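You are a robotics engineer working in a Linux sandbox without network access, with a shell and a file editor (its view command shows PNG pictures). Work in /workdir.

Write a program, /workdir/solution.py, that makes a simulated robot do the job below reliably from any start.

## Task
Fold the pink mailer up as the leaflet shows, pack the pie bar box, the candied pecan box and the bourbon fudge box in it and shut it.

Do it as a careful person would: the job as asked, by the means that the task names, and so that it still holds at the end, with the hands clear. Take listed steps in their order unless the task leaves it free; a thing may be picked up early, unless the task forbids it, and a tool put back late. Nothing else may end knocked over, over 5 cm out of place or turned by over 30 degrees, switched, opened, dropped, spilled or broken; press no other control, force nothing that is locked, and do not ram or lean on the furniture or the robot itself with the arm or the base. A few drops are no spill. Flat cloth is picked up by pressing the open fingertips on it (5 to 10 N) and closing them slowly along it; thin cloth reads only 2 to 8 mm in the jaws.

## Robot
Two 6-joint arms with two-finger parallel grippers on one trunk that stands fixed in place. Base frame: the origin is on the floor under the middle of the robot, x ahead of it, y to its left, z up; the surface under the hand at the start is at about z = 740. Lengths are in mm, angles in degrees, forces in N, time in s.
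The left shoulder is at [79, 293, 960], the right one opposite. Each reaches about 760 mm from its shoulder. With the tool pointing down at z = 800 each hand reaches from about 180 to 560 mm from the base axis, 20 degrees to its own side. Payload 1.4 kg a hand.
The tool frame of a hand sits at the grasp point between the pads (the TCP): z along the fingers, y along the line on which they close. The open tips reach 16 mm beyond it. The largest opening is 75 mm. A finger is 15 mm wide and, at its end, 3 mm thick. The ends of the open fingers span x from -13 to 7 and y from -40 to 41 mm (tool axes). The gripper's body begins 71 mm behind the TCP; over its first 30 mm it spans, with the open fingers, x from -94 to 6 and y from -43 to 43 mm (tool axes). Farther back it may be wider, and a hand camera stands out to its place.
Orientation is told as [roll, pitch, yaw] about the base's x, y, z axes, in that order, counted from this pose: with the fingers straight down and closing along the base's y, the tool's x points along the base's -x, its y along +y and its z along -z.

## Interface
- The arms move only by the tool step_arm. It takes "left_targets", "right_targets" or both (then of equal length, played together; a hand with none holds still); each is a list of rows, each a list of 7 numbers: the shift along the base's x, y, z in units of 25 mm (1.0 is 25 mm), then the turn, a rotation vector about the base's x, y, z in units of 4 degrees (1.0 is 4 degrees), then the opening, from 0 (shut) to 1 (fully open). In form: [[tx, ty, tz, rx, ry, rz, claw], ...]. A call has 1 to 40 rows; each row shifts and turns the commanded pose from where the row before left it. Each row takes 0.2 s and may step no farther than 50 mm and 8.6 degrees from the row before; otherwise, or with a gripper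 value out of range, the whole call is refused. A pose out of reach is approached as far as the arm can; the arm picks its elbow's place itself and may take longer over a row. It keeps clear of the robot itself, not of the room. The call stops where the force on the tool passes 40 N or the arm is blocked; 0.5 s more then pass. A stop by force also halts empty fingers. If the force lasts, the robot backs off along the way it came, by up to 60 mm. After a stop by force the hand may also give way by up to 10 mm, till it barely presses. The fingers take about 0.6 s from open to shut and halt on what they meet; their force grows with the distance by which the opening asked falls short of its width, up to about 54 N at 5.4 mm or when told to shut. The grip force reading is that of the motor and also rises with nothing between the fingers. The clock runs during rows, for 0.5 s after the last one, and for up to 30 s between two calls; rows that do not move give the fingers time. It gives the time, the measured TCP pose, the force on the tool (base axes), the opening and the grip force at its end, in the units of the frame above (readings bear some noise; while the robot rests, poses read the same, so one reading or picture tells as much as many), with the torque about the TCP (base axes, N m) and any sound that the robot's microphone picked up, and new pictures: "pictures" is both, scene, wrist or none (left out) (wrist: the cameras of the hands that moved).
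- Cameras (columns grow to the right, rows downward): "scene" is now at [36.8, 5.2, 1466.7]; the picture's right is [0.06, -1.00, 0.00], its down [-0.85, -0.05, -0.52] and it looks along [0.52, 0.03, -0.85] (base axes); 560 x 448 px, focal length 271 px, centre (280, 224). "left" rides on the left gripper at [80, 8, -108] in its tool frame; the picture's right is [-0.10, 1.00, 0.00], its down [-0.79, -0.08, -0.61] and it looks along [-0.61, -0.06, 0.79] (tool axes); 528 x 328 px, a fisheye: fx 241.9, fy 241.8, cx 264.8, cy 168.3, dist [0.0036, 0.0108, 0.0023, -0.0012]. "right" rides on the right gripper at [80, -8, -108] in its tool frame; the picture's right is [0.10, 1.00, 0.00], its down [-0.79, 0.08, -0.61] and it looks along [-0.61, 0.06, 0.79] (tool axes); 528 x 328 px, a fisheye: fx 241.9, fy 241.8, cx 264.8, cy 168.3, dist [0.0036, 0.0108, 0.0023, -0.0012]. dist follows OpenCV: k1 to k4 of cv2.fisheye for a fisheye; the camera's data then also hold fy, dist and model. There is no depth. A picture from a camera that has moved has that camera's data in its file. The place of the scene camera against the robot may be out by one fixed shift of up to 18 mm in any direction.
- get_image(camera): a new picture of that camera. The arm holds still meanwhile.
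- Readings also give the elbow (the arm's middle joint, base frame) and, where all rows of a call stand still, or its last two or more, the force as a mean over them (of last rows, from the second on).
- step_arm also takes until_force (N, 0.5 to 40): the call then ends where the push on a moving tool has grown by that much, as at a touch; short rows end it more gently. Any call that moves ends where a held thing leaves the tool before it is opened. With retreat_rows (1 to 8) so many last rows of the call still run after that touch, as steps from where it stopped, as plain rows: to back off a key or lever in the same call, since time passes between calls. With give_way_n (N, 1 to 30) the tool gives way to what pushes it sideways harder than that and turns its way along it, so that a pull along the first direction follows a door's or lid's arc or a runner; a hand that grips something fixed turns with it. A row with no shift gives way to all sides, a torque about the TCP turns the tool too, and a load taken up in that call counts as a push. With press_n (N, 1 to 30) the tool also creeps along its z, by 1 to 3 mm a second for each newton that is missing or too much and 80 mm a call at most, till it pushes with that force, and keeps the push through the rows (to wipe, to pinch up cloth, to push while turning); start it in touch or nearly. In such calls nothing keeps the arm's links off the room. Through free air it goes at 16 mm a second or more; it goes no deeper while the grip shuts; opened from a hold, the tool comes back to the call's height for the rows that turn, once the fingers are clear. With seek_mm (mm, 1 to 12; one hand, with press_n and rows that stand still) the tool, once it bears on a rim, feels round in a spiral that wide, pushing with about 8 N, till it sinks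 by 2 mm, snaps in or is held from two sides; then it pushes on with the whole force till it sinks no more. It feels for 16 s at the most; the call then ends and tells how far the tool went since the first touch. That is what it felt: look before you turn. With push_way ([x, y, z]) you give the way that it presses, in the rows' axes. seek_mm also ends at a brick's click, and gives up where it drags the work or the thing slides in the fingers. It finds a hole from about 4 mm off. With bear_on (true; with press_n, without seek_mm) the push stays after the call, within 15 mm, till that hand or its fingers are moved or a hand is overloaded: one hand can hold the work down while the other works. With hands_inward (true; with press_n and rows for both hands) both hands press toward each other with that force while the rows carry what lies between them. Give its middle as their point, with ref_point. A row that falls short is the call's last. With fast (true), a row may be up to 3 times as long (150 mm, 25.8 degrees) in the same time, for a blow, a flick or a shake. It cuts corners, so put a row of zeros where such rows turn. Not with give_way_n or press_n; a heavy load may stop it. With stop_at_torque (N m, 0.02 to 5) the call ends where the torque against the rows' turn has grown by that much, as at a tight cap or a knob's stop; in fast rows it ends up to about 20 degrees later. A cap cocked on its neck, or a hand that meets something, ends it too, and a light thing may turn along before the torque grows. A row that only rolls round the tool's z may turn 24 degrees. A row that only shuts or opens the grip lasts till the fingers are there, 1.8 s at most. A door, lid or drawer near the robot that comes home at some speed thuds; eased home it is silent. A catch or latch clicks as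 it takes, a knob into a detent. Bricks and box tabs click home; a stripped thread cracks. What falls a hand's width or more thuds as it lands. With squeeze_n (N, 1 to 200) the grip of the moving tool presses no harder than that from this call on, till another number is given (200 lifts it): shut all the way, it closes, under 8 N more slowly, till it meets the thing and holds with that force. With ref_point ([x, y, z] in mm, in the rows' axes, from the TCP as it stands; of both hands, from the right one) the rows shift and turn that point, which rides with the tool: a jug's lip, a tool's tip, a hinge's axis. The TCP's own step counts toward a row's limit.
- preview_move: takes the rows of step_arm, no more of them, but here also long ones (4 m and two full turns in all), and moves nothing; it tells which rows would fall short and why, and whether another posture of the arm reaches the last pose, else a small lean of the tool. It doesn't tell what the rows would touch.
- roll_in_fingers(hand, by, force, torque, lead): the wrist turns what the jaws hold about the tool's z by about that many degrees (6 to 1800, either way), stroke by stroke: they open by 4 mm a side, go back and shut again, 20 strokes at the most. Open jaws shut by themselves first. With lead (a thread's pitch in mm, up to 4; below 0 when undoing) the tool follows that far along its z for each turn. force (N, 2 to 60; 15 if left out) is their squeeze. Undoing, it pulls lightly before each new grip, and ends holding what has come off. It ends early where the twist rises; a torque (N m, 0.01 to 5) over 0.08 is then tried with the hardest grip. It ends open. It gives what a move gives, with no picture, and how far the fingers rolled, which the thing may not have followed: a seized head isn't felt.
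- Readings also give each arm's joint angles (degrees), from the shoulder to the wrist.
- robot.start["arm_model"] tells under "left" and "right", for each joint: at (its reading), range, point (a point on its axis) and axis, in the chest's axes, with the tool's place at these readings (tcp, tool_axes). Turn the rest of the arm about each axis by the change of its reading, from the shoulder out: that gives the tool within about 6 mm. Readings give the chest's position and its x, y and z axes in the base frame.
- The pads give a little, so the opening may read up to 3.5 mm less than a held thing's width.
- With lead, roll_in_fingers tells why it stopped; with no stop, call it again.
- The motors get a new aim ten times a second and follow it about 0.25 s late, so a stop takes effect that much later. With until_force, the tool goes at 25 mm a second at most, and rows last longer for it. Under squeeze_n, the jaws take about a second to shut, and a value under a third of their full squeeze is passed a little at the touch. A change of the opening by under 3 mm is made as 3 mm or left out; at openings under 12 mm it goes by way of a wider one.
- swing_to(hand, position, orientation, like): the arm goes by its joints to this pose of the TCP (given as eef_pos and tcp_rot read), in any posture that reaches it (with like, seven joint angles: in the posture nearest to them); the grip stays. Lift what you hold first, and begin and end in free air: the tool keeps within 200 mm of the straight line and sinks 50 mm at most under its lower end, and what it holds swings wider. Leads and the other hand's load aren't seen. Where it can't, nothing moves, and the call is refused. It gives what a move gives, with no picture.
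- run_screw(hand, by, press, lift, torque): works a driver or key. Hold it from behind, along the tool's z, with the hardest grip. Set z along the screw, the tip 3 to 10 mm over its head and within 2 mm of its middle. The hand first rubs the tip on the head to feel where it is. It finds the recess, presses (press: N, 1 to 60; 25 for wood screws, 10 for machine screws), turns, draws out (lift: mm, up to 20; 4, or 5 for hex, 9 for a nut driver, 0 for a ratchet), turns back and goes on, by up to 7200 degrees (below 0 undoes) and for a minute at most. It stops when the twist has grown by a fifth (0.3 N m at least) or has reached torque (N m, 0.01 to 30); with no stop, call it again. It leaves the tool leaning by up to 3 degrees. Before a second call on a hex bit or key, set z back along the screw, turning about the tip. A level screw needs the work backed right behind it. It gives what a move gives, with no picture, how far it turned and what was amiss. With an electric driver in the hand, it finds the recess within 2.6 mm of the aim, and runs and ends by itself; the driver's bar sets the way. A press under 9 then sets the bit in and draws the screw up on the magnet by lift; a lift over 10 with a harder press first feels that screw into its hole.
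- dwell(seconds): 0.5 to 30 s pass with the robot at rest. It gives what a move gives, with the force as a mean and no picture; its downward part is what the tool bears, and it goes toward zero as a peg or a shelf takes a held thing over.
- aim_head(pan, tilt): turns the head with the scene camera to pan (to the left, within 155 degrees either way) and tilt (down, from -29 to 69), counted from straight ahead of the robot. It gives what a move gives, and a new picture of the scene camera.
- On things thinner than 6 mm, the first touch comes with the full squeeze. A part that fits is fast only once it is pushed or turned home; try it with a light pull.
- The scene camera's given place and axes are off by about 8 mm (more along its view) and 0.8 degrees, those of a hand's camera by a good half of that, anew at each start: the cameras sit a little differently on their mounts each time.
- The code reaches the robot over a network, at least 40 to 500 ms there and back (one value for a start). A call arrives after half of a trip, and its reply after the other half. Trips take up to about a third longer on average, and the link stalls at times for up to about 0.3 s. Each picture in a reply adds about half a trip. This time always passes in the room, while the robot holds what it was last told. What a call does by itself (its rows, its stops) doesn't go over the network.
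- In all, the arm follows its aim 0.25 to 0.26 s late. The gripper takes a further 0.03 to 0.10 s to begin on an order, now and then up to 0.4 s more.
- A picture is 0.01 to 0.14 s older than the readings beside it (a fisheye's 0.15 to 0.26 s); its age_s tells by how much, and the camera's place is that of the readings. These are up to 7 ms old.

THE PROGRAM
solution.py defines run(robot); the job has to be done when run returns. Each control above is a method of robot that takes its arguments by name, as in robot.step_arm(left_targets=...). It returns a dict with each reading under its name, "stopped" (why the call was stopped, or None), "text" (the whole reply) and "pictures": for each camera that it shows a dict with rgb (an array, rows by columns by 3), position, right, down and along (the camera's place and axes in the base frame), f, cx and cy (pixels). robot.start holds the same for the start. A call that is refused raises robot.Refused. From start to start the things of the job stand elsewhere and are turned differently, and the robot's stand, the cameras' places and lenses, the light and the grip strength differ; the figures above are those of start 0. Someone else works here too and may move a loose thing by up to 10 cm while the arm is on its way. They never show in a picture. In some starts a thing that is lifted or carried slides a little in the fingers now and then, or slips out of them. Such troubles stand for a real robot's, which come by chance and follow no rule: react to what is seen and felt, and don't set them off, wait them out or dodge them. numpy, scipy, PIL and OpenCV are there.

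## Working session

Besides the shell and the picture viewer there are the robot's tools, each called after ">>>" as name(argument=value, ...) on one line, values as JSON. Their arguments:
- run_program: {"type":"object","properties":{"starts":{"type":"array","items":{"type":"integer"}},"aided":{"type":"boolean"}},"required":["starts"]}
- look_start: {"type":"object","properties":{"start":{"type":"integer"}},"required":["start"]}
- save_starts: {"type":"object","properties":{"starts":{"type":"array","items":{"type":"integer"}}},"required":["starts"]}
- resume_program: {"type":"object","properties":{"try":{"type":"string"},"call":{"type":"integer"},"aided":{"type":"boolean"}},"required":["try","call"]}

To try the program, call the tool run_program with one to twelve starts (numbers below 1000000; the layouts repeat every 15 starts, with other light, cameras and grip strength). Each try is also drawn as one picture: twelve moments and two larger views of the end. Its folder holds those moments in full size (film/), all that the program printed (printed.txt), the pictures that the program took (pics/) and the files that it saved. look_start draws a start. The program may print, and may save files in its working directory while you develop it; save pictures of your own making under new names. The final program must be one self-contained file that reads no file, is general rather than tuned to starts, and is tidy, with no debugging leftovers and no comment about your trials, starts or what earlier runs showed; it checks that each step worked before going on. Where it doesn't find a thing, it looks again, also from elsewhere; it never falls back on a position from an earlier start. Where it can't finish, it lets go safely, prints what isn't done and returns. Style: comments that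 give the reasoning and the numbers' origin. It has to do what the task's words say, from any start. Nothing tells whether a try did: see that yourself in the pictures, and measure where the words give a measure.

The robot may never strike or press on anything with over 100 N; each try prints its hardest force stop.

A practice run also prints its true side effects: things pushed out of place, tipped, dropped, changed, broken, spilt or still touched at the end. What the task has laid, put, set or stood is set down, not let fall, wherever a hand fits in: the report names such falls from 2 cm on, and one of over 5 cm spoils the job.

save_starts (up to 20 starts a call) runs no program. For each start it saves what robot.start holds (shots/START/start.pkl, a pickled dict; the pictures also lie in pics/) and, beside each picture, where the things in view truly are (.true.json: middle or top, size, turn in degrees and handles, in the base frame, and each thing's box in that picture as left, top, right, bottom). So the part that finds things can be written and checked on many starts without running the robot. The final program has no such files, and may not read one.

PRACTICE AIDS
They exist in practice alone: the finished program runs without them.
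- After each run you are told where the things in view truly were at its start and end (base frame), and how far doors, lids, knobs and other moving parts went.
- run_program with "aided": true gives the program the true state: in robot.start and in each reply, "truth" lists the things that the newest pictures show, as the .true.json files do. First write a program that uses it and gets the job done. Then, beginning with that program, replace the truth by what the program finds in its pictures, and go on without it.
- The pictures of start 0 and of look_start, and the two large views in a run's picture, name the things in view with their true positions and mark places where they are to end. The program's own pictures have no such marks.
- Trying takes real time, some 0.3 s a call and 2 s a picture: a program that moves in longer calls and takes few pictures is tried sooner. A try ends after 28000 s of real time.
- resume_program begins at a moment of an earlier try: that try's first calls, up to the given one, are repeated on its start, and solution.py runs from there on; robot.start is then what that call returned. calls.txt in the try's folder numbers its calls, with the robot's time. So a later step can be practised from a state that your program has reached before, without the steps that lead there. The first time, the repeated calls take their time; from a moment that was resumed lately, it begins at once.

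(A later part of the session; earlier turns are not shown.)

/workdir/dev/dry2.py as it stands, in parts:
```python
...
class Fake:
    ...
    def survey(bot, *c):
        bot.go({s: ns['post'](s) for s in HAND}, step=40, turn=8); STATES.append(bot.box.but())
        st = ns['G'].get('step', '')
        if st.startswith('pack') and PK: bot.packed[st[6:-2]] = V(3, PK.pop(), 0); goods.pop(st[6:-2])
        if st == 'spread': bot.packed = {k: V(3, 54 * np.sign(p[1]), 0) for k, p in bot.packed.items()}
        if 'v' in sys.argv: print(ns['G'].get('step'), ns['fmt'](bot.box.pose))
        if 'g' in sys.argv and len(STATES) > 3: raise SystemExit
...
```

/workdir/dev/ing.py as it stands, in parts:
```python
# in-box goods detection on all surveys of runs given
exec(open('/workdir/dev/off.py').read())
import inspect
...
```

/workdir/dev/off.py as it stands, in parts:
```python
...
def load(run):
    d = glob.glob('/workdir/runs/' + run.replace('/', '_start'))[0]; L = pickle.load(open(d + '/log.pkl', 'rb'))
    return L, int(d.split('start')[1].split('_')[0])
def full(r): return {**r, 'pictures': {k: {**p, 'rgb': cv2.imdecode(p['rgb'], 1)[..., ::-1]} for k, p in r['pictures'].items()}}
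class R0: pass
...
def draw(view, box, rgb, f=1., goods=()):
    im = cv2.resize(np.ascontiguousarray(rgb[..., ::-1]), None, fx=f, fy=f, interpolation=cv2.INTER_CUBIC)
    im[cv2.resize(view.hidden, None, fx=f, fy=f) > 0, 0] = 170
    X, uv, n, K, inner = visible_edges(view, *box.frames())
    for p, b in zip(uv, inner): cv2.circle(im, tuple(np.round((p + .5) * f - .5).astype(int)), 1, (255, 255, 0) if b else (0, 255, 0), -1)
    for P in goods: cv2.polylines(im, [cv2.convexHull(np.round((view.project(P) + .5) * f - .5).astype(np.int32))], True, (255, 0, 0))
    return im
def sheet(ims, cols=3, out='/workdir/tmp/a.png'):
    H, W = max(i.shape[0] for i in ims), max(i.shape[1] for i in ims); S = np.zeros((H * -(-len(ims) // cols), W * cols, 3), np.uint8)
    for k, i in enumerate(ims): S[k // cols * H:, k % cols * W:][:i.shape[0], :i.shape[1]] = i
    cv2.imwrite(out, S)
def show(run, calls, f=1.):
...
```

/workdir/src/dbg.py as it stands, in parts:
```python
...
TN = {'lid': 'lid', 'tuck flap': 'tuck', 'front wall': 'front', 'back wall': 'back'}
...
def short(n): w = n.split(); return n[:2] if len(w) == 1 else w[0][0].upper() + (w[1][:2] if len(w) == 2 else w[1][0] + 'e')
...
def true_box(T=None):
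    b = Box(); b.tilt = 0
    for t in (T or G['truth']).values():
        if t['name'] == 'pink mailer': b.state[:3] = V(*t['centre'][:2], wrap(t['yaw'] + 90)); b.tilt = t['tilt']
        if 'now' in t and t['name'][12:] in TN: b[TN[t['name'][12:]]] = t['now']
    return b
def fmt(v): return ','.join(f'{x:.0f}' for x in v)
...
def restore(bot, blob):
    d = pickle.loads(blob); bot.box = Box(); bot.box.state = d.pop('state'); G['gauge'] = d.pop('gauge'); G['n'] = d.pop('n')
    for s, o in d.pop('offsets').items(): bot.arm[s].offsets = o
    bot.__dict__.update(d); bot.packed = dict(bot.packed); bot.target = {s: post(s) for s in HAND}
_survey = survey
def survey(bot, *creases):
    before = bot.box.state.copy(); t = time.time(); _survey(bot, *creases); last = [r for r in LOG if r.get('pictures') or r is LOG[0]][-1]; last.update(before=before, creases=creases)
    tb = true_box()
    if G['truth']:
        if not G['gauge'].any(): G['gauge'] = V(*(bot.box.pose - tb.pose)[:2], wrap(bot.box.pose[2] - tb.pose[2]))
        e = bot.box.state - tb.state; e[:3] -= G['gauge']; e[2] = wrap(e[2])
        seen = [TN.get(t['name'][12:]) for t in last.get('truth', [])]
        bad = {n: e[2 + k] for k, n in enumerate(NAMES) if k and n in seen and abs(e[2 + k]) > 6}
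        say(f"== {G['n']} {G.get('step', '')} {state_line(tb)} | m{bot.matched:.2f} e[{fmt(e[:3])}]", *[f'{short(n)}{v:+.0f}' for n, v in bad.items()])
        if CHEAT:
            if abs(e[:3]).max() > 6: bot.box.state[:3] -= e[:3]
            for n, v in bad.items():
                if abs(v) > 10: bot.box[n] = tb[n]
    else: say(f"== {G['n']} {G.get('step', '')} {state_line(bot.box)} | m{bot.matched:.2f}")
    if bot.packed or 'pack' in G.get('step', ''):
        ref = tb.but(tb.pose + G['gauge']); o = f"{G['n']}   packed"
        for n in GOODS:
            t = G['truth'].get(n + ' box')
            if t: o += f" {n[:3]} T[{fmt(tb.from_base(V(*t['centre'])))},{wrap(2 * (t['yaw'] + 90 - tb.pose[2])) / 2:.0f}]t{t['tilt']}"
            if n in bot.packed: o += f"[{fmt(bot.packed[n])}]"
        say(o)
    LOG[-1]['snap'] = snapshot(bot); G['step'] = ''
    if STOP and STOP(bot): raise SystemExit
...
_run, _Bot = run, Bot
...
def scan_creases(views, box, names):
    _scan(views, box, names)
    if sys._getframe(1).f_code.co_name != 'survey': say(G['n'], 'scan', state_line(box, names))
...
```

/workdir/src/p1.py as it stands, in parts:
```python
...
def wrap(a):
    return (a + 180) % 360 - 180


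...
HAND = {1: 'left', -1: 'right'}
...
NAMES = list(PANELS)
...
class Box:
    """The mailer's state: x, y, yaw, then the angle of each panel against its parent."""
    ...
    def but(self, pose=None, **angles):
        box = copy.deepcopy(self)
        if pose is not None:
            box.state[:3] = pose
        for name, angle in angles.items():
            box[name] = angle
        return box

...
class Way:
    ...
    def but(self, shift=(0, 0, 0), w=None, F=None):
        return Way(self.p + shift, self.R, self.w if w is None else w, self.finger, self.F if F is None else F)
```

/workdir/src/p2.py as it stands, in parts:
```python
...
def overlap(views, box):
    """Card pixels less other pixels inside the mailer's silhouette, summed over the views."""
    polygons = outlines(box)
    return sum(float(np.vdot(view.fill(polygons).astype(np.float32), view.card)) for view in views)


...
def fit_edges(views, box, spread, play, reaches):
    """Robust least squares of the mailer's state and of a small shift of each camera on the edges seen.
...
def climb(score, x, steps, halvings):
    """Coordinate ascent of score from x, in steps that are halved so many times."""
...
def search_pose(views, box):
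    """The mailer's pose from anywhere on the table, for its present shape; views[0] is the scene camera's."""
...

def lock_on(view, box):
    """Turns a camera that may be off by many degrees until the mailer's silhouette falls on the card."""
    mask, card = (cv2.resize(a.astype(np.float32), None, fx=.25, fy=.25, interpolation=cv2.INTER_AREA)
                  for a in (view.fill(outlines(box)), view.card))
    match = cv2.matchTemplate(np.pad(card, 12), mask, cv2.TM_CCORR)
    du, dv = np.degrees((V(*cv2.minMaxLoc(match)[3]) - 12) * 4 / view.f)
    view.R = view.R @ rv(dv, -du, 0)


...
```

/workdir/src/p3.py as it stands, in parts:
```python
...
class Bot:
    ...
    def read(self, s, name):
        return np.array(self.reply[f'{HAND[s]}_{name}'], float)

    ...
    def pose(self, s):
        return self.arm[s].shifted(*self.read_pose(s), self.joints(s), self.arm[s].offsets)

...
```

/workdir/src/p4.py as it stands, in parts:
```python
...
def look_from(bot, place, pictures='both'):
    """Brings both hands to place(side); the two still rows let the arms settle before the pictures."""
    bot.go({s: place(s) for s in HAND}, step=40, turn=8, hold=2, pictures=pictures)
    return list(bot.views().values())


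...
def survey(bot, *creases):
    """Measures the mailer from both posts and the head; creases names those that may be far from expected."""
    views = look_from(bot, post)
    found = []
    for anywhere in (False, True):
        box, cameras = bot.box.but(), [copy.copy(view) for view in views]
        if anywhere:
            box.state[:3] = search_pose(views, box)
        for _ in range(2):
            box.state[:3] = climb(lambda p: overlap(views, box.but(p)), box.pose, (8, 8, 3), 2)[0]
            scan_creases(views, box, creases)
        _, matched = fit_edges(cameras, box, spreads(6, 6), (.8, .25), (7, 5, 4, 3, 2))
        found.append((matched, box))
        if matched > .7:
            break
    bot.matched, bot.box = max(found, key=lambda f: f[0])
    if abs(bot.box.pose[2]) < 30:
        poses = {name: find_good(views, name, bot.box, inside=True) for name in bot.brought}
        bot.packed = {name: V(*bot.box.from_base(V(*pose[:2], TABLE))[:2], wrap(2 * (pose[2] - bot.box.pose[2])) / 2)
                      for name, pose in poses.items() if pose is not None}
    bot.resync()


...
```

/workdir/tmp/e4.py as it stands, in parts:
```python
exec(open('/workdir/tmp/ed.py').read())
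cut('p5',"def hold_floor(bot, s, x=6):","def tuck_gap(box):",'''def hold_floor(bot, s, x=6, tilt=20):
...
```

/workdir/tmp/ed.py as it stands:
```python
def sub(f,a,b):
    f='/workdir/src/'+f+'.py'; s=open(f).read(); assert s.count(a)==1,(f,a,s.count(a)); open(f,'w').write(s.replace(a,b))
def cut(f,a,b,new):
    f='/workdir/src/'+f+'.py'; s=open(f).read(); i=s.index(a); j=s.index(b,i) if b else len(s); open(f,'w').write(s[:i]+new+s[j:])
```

```bash
cd /workdir; D='fr|ba|Lfe|Lbe|Lou|Lin|Lto|li|tu|Lwi|Rwi|Rfe|Rbe|Rou|Rto|Rin'; ./trs 081/9 273 301 . "$D" 190 | grep -v survey; echo; ./trs 081/0 286 316 . "$D" 190 | grep -v survey; grep -h FAILED runs/081_start*/trace.txt | grep -v '^==' | cut -c1-120
```

```text
273 locate_goods:854 l[-170,527,212]F[-2,-4,-2]w0 r[-82,-550,212]F[-3,3,-2]w0
274 locate_goods:856 M[384,-1,-4] 
275 pick:922 l[61,433,73]F[-0,-0,1]w71 M[384,-1,-4]
276 pick:931 l[53,441,13]F[-0,0,1]w71
277 pick:932 l[53,441,11]F[1,-0,0]w0
278 pick:933 l[53,441,42]F[0,-0,-2]w0
279 withdraw:837 l[53,440,42]F[2,0,0]w8
280 withdraw:838 l[44,385,136]F[1,-1,-2]w8
281 withdraw:842 l[-18,252,218]F[-3,-0,-2]w0
== 283 pack['candied pecan'] FAILED M[384,-1,-4] | m0.90 e[3,-1,-0] Rin+9
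283   packed pie T[3,35,13,-1]t0[3,35,-2] can T[-2,505,10,-83]t0 bou T[71,-436,10,4]t0
284 locate_goods:854 l[-169,526,204]F[-1,-3,-1]w0 r[-83,-549,213]F[-3,3,-2]w0
285 locate_goods:856 M[384,-1,-4] 
286 pick:922 l[-0,485,67]F[-0,-0,2]w72 M[384,-1,-4]
287 pick:931 l[-6,494,9]F[-0,0,2]w72
288 pick:932 l[-6,495,8]F[-1,0,0]w45
289 pick:933 l[-7,495,40]F[0,0,-2]w45
290 pack:1430 l[-10,-34,42]F[-2,-1,1]w45
291 lower:949 l[-10,-32,12]F[-4,3,5]w45
292 pack:1439 l[-56,198,151]F[2,-1,-0]w53
== 293 pack['candied pecan'] M[384,-1,-4] | m0.89 e[3,-0,-0] Rin+10
293   packed pie T[3,35,13,-1]t0[3,34,-1] can T[1,-32,13,0]t0[1,-29,-3] bou T[71,-436,10,4]t0
294 spread:1450 l[1,2,35]F[-2,1,2]w0
295 spread:1451 l[-1,-0,8]F[-2,3,2]w46
296 spread:1452 l[-55,199,148]F[3,-1,1]w0
== 297 spread M[384,-1,-4] | m0.90 e[3,-0,-0] Rin+10
297   packed pie T[4,54,13,-4]t0[5,53,-6] can T[3,-50,13,4]t0[3,-50,5] bou T[71,-436,10,4]t0
298 spread:1450 l[-0,-2,35]F[-1,-0,3]w0
299 spread:1451 l[-1,-2,9]F[-0,0,0]w46
300 spread:1452 l[-54,197,150]F[4,-1,-0]w0
== 301 spread M[384,-1,-4] | m0.90 e[3,-0,-0]
301   packed pie T[4,54,13,-4]t0[4,54,-1] can T[4,-53,13,4]t0[1,-53,-3] bou T[71,-436,10,4]t0

286 locate_goods:854 l[-181,527,211]F[-1,-2,-0]w0 r[-88,-549,211]F[-2,4,-1]w0
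287 locate_goods:856 M[399,-11,-6] 
288 pick:922 l[-93,382,71]F[-1,-1,2]w72 M[399,-11,-6]
289 pick:931 l[-101,386,12]F[0,-0,1]w72
290 pick:932 l[-102,385,11]F[-1,-1,-1]w45
291 pick:933 l[-101,384,45]F[0,0,-2]w46
292 pack:1430 l[-100,383,46]F[2,1,-0]w34 r[-88,-549,211]F[-1,1,-0]w0 STOP 1 : held
293 withdraw:837 l[-100,383,46]F[1,0,-0]w42
294 withdraw:838 l[-92,328,142]F[-2,1,-1]w42
295 withdraw:842 l[-29,253,220]F[-3,0,-0]w0
== 296 pack['candied pecan'] FAILED M[399,-11,-6] | m0.86 e[2,-0,-0] Lwi+6 Lou+7 Lto+9 Rto+13
296   packed pie T[1,36,13,-1]t0[-1,36,-5] can T[-97,387,10,-84]t0 bou T[66,-428,10,5]t0
297 locate_goods:854 l[-184,526,210]F[-2,-3,-2]w0 r[-85,-549,211]F[-2,3,-2]w0
298 locate_goods:856 M[399,-11,-6] 
299 pick:922 l[-95,370,71]F[-0,-1,1]w72 M[399,-11,-6]
300 pick:931 l[-104,375,11]F[-1,0,1]w72
301 pick:932 l[-103,375,11]F[1,-1,0]w45
302 pick:933 l[-103,375,44]F[-2,-0,-1]w37 r[-85,-549,211]F[-2,0,-1]w0 STOP 2 : held
303 withdraw:837 l[-103,375,44]F[0,0,1]w45
304 withdraw:838 l[-99,320,138]F[-0,1,-1]w45
305 withdraw:842 l[-29,254,218]F[-0,-0,-1]w0
== 306 pack['candied pecan'] FAILED M[399,-11,-6] | m0.87 e[2,0,-0] Lou+7 Lto+10 Rin+16
306   packed pie T[1,36,13,-1]t0[1,36,-4] can T[-98,382,10,-89]t0 bou T[66,-428,10,5]t0
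307 locate_goods:854 l[-185,525,208]F[-2,-3,-0]w0 r[-85,-550,210]F[0,1,-0]w0
308 locate_goods:856 M[399,-11,-6] 
309 pick:922 l[-98,366,69]F[1,0,0]w72 M[399,-11,-6]
310 pick:931 l[-105,369,10]F[-0,-0,2]w72
311 pick:932 l[-105,368,9]F[0,0,0]w46
312 pick:933 l[-106,368,43]F[0,-0,-3]w46
313 pack:1430 l[-11,-34,44]F[1,-0,1]w46
314 lower:949 l[-10,-34,16]F[-1,1,2]w45 r[-84,-550,210]F[1,1,-1]w0 STOP 8 : F changed by as much as was asked; the commanded pose now lies on the 
315 pack:1439 l[-58,200,150]F[3,-1,2]w53
== 316 pack['candied pecan'] M[399,-11,-6] | m0.78 e[1,-0,0] Lou+7
316   packed pie T[1,36,13,-1]t0[1,33,3] can T[1,-31,13,1]t0[0,-29,1] bou T[66,-428,10,5]t0
  FAILED 21 park['bourbon fudge'] FAILED the good is not in the hand, or it met something
  FAILED 111 carry[] FAILED the front wall is not between the jaws
  FAILED 292 pack['candied pecan'] FAILED the good is not in the hand, or it met something
  FAILED 302 pack['candied pecan'] FAILED the good is not in the hand, or it met something
  FAILED 357 shut FAILED stopped in row 7 (left hand): the force on the tool passed its limit a
  FAILED 373 shut FAILED stopped in row 7 (left hand): the force on the tool passed its limit a
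  FAILED 394 shut FAILED stopped in row 7 (left hand): the force on the tool passed its limit a
  FAILED 93 raise_walls FAILED stopped in row 24 (right hand): the force on the tool passed its limit
  FAILED 191 roll_side[-1] FAILED stopped in row 4 (right hand): the force on the tool passed its limit 
  FAILED 208 fold_ear[-1, 1] FAILED stopped in row 19 (left hand): the force on the tool passed its limit 
  FAILED 278 pack['candied pecan'] FAILED the good is not in the hand, or it met something
  FAILED 361 shut FAILED stopped in row 9 (left hand): the force on the tool passed its limit a
  FAILED 375 carry[] FAILED the front wall is not between the jaws
  FAILED 383 carry[] FAILED the front wall is not between the jaws
  FAILED 391 carry[] FAILED the front wall is not between the jaws
  FAILED 399 carry[] FAILED the front wall is not between the jaws
  FAILED 407 carry[] FAILED the front wall is not between the jaws
  FAILED 414 carry[] FAILED stopped in row 5 (right hand): the force on the tool passed its limit 
```

```bash
cd /workdir; cat dev/off.py; cat tmp/ed.py; ls runs | tail -22 | tr '\n' ' '
```

```text
# offline helpers for logs of the new program
import pickle, glob, sys, json
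exec(''.join(open(f'/workdir/src/{n}.py').read() for n in ('p1','p2','p3','p4','p5','p6','dbg')))
np.set_printoptions(precision=1, suppress=True, linewidth=200)
def load(run):
    d = glob.glob('/workdir/runs/' + run.replace('/', '_start'))[0]; L = pickle.load(open(d + '/log.pkl', 'rb'))
    return L, int(d.split('start')[1].split('_')[0])
def full(r): return {**r, 'pictures': {k: {**p, 'rgb': cv2.imdecode(p['rgb'], 1)[..., ::-1]} for k, p in r['pictures'].items()}}
class R0: pass
def bot_at(L, start, n):
    rb = R0(); rb.start = pickle.load(open(f'/workdir/shots/{start % 15}/start.pkl', 'rb')); b = _Bot(rb)
    snaps = [x.get('snap') or x.get('snap0') for x in L if x['n'] <= n and (x.get('snap') or x.get('snap0'))] or [[x.get('snap') or x.get('snap0') for x in L if x.get('snap') or x.get('snap0')][0]]
    restore(b, snaps[-1]); r = [x for x in L if x['n'] == n][0]; b.reply = full(r); return b, r
def draw(view, box, rgb, f=1., goods=()):
    im = cv2.resize(np.ascontiguousarray(rgb[..., ::-1]), None, fx=f, fy=f, interpolation=cv2.INTER_CUBIC)
    im[cv2.resize(view.hidden, None, fx=f, fy=f) > 0, 0] = 170
    X, uv, n, K, inner = visible_edges(view, *box.frames())
    for p, b in zip(uv, inner): cv2.circle(im, tuple(np.round((p + .5) * f - .5).astype(int)), 1, (255, 255, 0) if b else (0, 255, 0), -1)
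    for P in goods: cv2.polylines(im, [cv2.convexHull(np.round((view.project(P) + .5) * f - .5).astype(np.int32))], True, (255, 0, 0))
    return im
def sheet(ims, cols=3, out='/workdir/tmp/a.png'):
    H, W = max(i.shape[0] for i in ims), max(i.shape[1] for i in ims); S = np.zeros((H * -(-len(ims) // cols), W * cols, 3), np.uint8)
    for k, i in enumerate(ims): S[k // cols * H:, k % cols * W:][:i.shape[0], :i.shape[1]] = i
    cv2.imwrite(out, S)
def show(run, calls, f=1.):
    L, st = load(run); ims = []
    for n in calls:
        b, r = bot_at(L, st, n)
        for s, v in b.views().items():
            im = draw(v, b.box, b.reply['pictures'][HAND.get(s, 'scene')]['rgb'], f * (1 if s else 1.5))
            im = cv2.rotate(im, cv2.ROTATE_180) if s else im[int(130 * f):int(458 * f), int(156 * f):int(684 * f)].copy()
            cv2.putText(im, f'{st}/{n}', (4, 16), 0, .55, (0, 255, 255), 2); ims.append(im)
    return ims
if __name__ == '__main__' and len(sys.argv) > 2 and sys.argv[0].endswith('off.py'): sheet(show(sys.argv[1], list(map(int, sys.argv[2:]))))
def sub(f,a,b):
    f='/workdir/src/'+f+'.py'; s=open(f).read(); assert s.count(a)==1,(f,a,s.count(a)); open(f,'w').write(s.replace(a,b))
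def cut(f,a,b,new):
    f='/workdir/src/'+f+'.py'; s=open(f).read(); i=s.index(a); j=s.index(b,i) if b else len(s); open(f,'w').write(s[:i]+new+s[j:])
071_start4 072_start10 072_start13 072_start2 072_start7 073_start10 073_start13 073_start7 074_start10 075_start10 075_start13 075_start4 075_start9 076_start4 077_start4 078_start4 079_start4 080_start4 081_start0 081_start10 081_start13 081_start9 
```

```bash
cd /workdir; python3 - <<'P'
exec(open('dev/off.py').read().replace("__main__","x"))
ims=show('081/0',[102])+show('081/10',[212])+show('081/9',[420])
sheet(ims)
P
```

```text
(no output)
```

View /workdir/tmp/a.png

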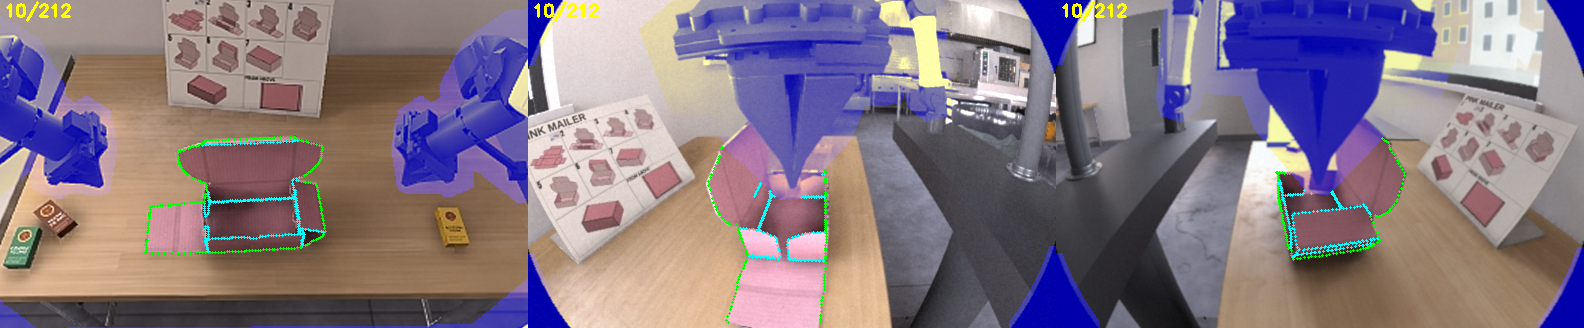

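```bash
cd /workdir; python3 - <<'P'
exec(open('/workdir/tmp/ed.py').read())
cut('p4','def survey(bot, *creases):','    if abs(bot.box.pose[2]) < 30:','''def survey(bot, *creases):
    """Measures the mailer from both posts and the head; creases names those that may be far from expected."""
    views = look_from(bot, post)
    bot.matched, bot.box = measure(views, bot.box, creases)
''')
sub('p2','def lock_on(view, box):','''def measure(views, expected, creases):
    """The share of the silhouette that is matched, and the mailer's state, from what it is expected to be."""
    found = []
    for anywhere in (False, True):
        box, cameras = expected.but(), [copy.copy(view) for view in views]
        if anywhere:
            box.state[:3] = search_pose(views, box)
        for _ in range(2):
            box.state[:3] = climb(lambda p: overlap(views, box.but(p)), box.pose, (8, 8, 3), 2)[0]
            scan_creases(views, box, creases)
        _, matched = fit_edges(cameras, box, np.r_[6, 6, 2, np.full(len(NAMES) - 1, 6)], (.8, .25), (7, 5, 4, 3, 2))
        found.append((matched, box))
        if matched > .7:
            break
    return max(found, key=lambda f: f[0])


def lock_on(view, box):''')
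P
cat > dev/ev.py <<'P'
# ev.py RUN/START ... : re-measure every logged survey, print the errors
exec(open('/workdir/dev/off.py').read().replace("__main__","x"))
from multiprocessing import Pool
def cases(run):
    L, st = load(run); out = []
    for i, r in enumerate(L):
        if 'before' in r and r.get('pictures'):
            snap = next(x['snap'] for x in L[i:] if 'snap' in x); out.append((run, st, r, snap))
    return out
def setup(c):
    run, st, r, snap = c; rb = R0(); rb.start = pickle.load(open(f'/workdir/shots/{st % 15}/start.pkl', 'rb')); b = _Bot(rb); restore(b, snap); b.reply = full(r)
    e = Box(); e.state = r['before'].copy(); return b, e, true_box(r['T']), [TN.get(t['name'][12:]) for t in r.get('truth', [])]
def one(c):
    b, e, tb, seen = setup(c); t = time.time(); m, box = measure(list(b.views().values()), e, c[2]['creases'])
    d = box.state - tb.state; d[:3] -= G['gauge']; d[2] = wrap(d[2])
    return c[0], c[2]['n'], m, d[:3], {n: (d[2 + k], tb[n]) for k, n in enumerate(NAMES) if k and n in seen}, time.time() - t
if sys.argv[0].endswith('ev.py'):
    cv2.setNumThreads(1); C = sum((cases(a) for a in sys.argv[1:]), []); R = Pool(2).map(one, C); E = {}
    for run, n, m, p, d, t in R:
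        for k, (v, _) in d.items(): E.setdefault(k.replace('left ', '').replace('right ', ''), []).append(v)
        bad = [f'{short(k)}{t:.0f}{v:+.0f}' for k, (v, t) in d.items() if abs(v) > 12 and 'top' not in k and 'inner' not in k and not ('ear' in k and t < 0)]
        if bad or abs(p).max() > 4.5: print(run, n, f'm{m:.2f}', fmt(p), *bad)
    print(len(R), 'surveys', f't{np.mean([r[5] for r in R]):.1f}/{max(r[5] for r in R):.1f}', *[f'{k}:{np.median(v):.0f}/{np.percentile(np.abs(v), 90):.0f}' for k, v in E.items()], 'm', np.percentile([r[2] for r in R], [2, 10, 50]).round(2).tolist())
P
export OMP_NUM_THREADS=1 OPENBLAS_NUM_THREADS=1; time python3 dev/ev.py 081/9 081/10 081/13 081/0 075/10 075/13 075/4 075/9
```

```text
081/9 419 m0.78 -5,20,2 ba91+19 li52-26 tu56+24 Rwi97+15
081/13 200 m0.82 -1,0,0 Rou51+24
081/13 216 m0.75 0,1,1 Lou0+29
081/0 101 m0.73 -1,-0,0 li-1+64 tu45+68
081/0 108 m0.91 0,0,0 tu57-12
081/0 116 m0.80 -1,1,1 tu57+12
081/0 389 m0.75 1,0,1 li14+12
075/4 107 m0.91 1,1,1 tu55-17
075/4 116 m0.82 0,-1,0 fr94-16 tu55+14
176 surveys t3.1/13.4 front:-1/3 back:-1/3 front ear:1/6 wing:0/5 outer:-0/3 top:-1/9 back ear:1/4 inner:-0/8 lid:1/3 tuck:0/4 m [0.76, 0.82, 0.91]
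real	4m48.636s
user	9m3.166s
sys	0m3.685s
```

```bash
cd /workdir; cat > tmp/v1.py <<'P'
exec(open('/workdir/dev/ev.py').read())
ims=[]
for a in sys.argv[1:]:
    run,n=a.split(':'); c=[c for c in cases(run) if c[2]['n']==int(n)][0]; b,e,tb,seen=setup(c); tb.state[:3]+=G['gauge']
    for s,v in b.views().items():
        rgb=b.reply['pictures'][HAND.get(s,'scene')]['rgb'].copy(); rgb[v.card>.3,1]=0
        im=draw(v,tb,rgb,1 if s else 1.5); ims.append(cv2.rotate(im,cv2.ROTATE_180) if s else im[130:458,156:684].copy())
sheet(ims)
P
python3 tmp/v1.py 081/0:101 081/13:216 081/9:419
```

```text
(no output)
```

View /workdir/tmp/a.png

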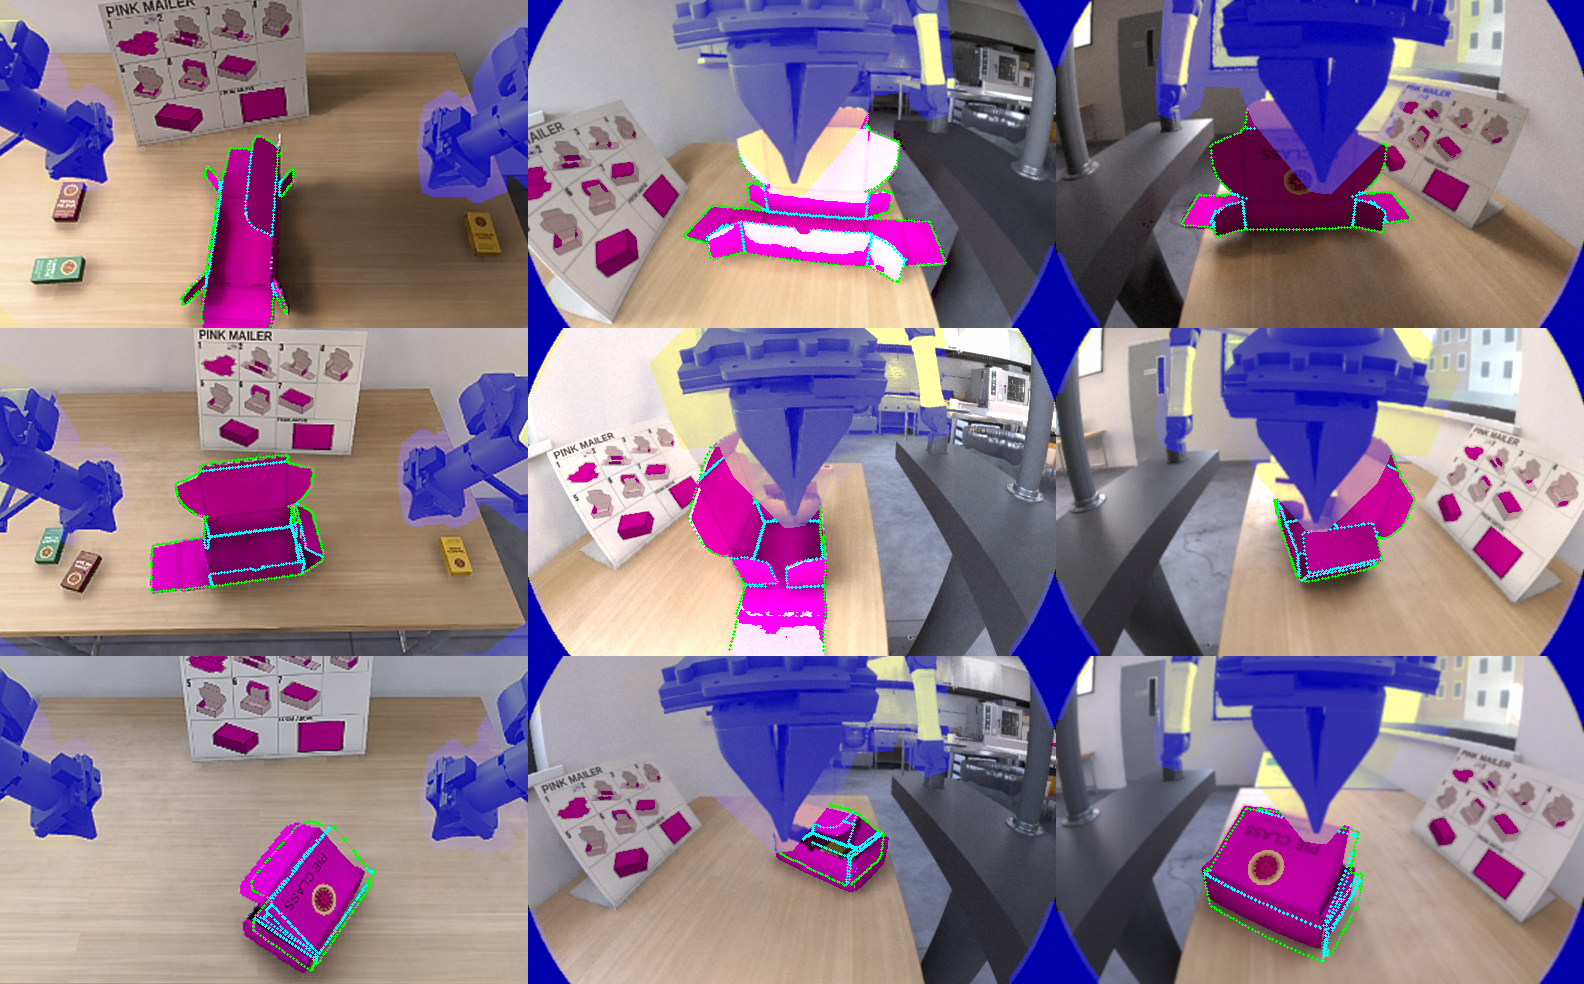

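```bash
cd /workdir; ./trs 081/10 84 96 . 'Lfe|Rfe' 200; ./trs 081/0 103 116 . 'Lfe|Rfe|Lbe|Rbe' 150 | grep -v survey; cat dev/dry2.py | head -50
```

```text
84 raise_walls:1237 l[-139,24,67]F[0,-1,1]w44 r[61,-16,70]F[2,-1,2]w0
85 hold:1115 r[11,-6,25]F[2,-4,1]w0
86 hold:1116 r[11,-7,5]F[1,-0,5]w0
87 hold:1118 r[13,-9,1]F[1,1,15]w0
88 raise_walls:1239 l[-103,23,26]F[0,1,-0]w44
89 raise_walls:1240 l[-17,23,42]F[-1,-0,2]w0 r[9,-6,7]F[0,-1,2]w0 STOP 21 : held
90 raise_walls:1240 l[-16,23,35]F[-2,-1,12]w0 r[13,-9,1]F[3,-1,20]w0
91 raise_walls:1241 l[-14,22,22]F[3,2,18]w0
92 raise_walls:1242 l[-20,23,20]F[3,1,6]w0
93 raise_walls:1244 l[-16,23,25]F[-1,-1,3]w0 r[271,0,1]F[-1,-1,0]w0 STOP 24 : F passed its limit at 40 N (the readings are from after the stop); t
94 withdraw:837 r[269,1,5]F[-0,1,1]w8
95 withdraw:838 r[350,-26,72]F[-0,-0,-2]w8
96 withdraw:842 r[282,-15,221]F[2,4,1]w0
103 seize:1057 l[-52,45,119]F[-4,-6,-2]w40
104 seize:1058 l[-59,45,42]F[0,0,1]w40
105 seize:1059 l[-59,44,40]F[1,0,2]w2
106 carry:1086 l[-15,-40,50]F[-0,-3,8]w5
107 let_go:1066 l[-64,39,128]F[1,-0,-2]w40
== 108 carry[] M[405,-21,-33] fr95 ba93 tu57 | m0.91 e[0,0,0] tu-12
109 seize:1057 r[-52,-45,119]F[-1,-6,0]w40
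110 seize:1058 r[-62,-44,41]F[-0,-3,3]w40
111 seize:1059 r[-61,-44,38]F[0,3,-0]w0
112 withdraw:837 r[-62,-44,39]F[0,-0,1]w8
113 withdraw:838 r[-49,-44,145]F[-0,1,-2]w8
114 withdraw:841 r[-50,-44,249]F[2,3,1]w0
115 withdraw:842 r[119,-211,219]F[-0,1,-1]w0
== 116 carry[] FAILED M[542,53,-18] fr94 ba93 tu57 | m0.80 e[-1,1,1] fr-8 tu+12 Lfe+8 Rfe+8
# dry run of the new program: ideal arms, expected states
import sys, pickle, json, numpy as np, cv2
from scipy.spatial import cKDTree
ns = {}; exec(open('solution.py').read(), ns); globals().update({k: ns[k] for k in 'V Arm PANELS NAMES Rotation DOWNWARD HAND'.split()})
rv = lambda v: ns['rv'](*v)
old = open('dev/dry.py').read(); exec(old[old.index('def boxpts'):old.index('NEAR = 12')])
def panel_dist(box, P):
    out = {}
    for k, R, t in zip(NAMES, *box.frames()):
        Q = (P - t) @ R; Q = Q[abs(Q[:, 2]) < 12]
        if not len(Q): continue
        a = np.array(PANELS[k][3], float); b = np.roll(a, -1, 0); e = b - a
        u = np.clip(((Q[:, None, :2] - a) * e).sum(-1) / (e * e).sum(-1), 0, 1); d = np.linalg.norm(Q[:, None, :2] - a - u[..., None] * e, axis=-1).min(1)
        y = Q[:, None, 1]; cr = ((a[:, 1] > y) != (b[:, 1] > y)) & (Q[:, None, 0] < a[:, 0] + (y - a[:, 1]) / (e[:, 1] + 1e-9) * e[:, 0])
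        d[cr.sum(1) % 2 == 1] = 0; out[k] = np.hypot(d, Q[:, 2]).min()
    return out
class Fake:
    dry = True
    class Refused(Exception): pass
    def __init__(s, st):
        s.start = st; s.r = dict(st); s.A = {h: Arm(st, h) for h in ('left', 'right')}; s.t = 0; s.last = {}; s.n = 0
        s.c = {h: [V(*st[h + '_eef_pos']), Rotation.from_euler('xyz', st[h + '_tcp_rot'], degrees=True).as_matrix() @ DOWNWARD, np.array(st[h + '_joint angles'])[s.A[h].used], st[h + '_width']] for h in s.A}
    def step_arm(s, **kw):
        rows = {h: kw[h + '_targets'] for h in s.A if h + '_targets' in kw}; msg = {}; s.n += 1
        def rep(k, v, i):
            if k not in msg or v < msg[k][0]: msg[k] = (v, i)
        n = len(next(iter(rows.values()))); s.t += .2 * n + .8; who = s.tag.split(':')[0]
        for i in range(n):
            for h, r in rows.items():
                c = s.c[h]; r = np.array(r[i]); assert np.linalg.norm(r[:3]) <= 2 and np.linalg.norm(r[3:6]) <= 2.15
                c[0] = c[0] + 25 * r[:3]; c[1] = rv(4 * r[3:6]) @ c[1]; c[3] = 75 * r[6]; c[2], e = s.A[h].ik(c[0], c[1], c[2])
                if e > 1: rep(h[0] + ' REACH', -e, f'{i} q={c[2].round()}')
                m = np.minimum(c[2] - s.A[h].limits[:, 0], s.A[h].limits[:, 1] - c[2]) - V(0, 0, 12, 0, 0, 0)
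                if m.min() < 4: rep(f'{h[0]} lim{m.argmin()}={s.c[h][2][m.argmin()] // 20 * 20:.0f}', m.min(), i)
            if QUICK and i % 2: continue
            P = {h: parts(h, s.A[h], s.c[h][2], s.c[h][3]) for h in s.A}
            al = {h: np.vstack(list(P[h].values()))[::3] for h in P}
            d = cKDTree(al['left']).query(al['right'], distance_upper_bound=40)[0].min()
            if d < 28: rep('ARMS', d, i)
            for h in rows:
                Q = al[h]; d = np.linalg.norm(np.maximum(0, np.c_[Q[:, 0] - 160, abs(Q[:, 1]) - 400, abs(Q[:, 2] - 870) - 25]), axis=1).min()
                if d < 15: rep(h[0] + ' PLATE', d, i)
                for k, Q in P[h].items():
                    if k not in ('tip', 'finger') and Q[:, 2].min() < 750: rep(f'{h[0]} {k}-table', Q[:, 2].min() - 740, i)
                    if not QUICK and who not in BLIND and (k not in ('tip', 'finger') or who in FULL):
                        for pn, d in panel_dist(BOT[0].box, Q).items():
                            if d < (3 if k in ('tip', 'finger') else 7) and not (k == 'tip' and Q[:, 2].min() < 747): rep(f"{h[0]} {k}-{ns['short'](pn)}", d, i)
        new = {k: v for k, v in msg.items() if s.last.get(k, (99,))[0] > v[0] + .5}; s.last = msg
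        if new: print('  !', s.tag, '; '.join(f'{k} {v:.0f}@{i}' for k, (v, i) in new.items()), f'/{n}')
        r = dict(s.r); r['text'] = 'click click' if kw.get('squeeze_n') == 13 else ''; r['stopped'] = None
```

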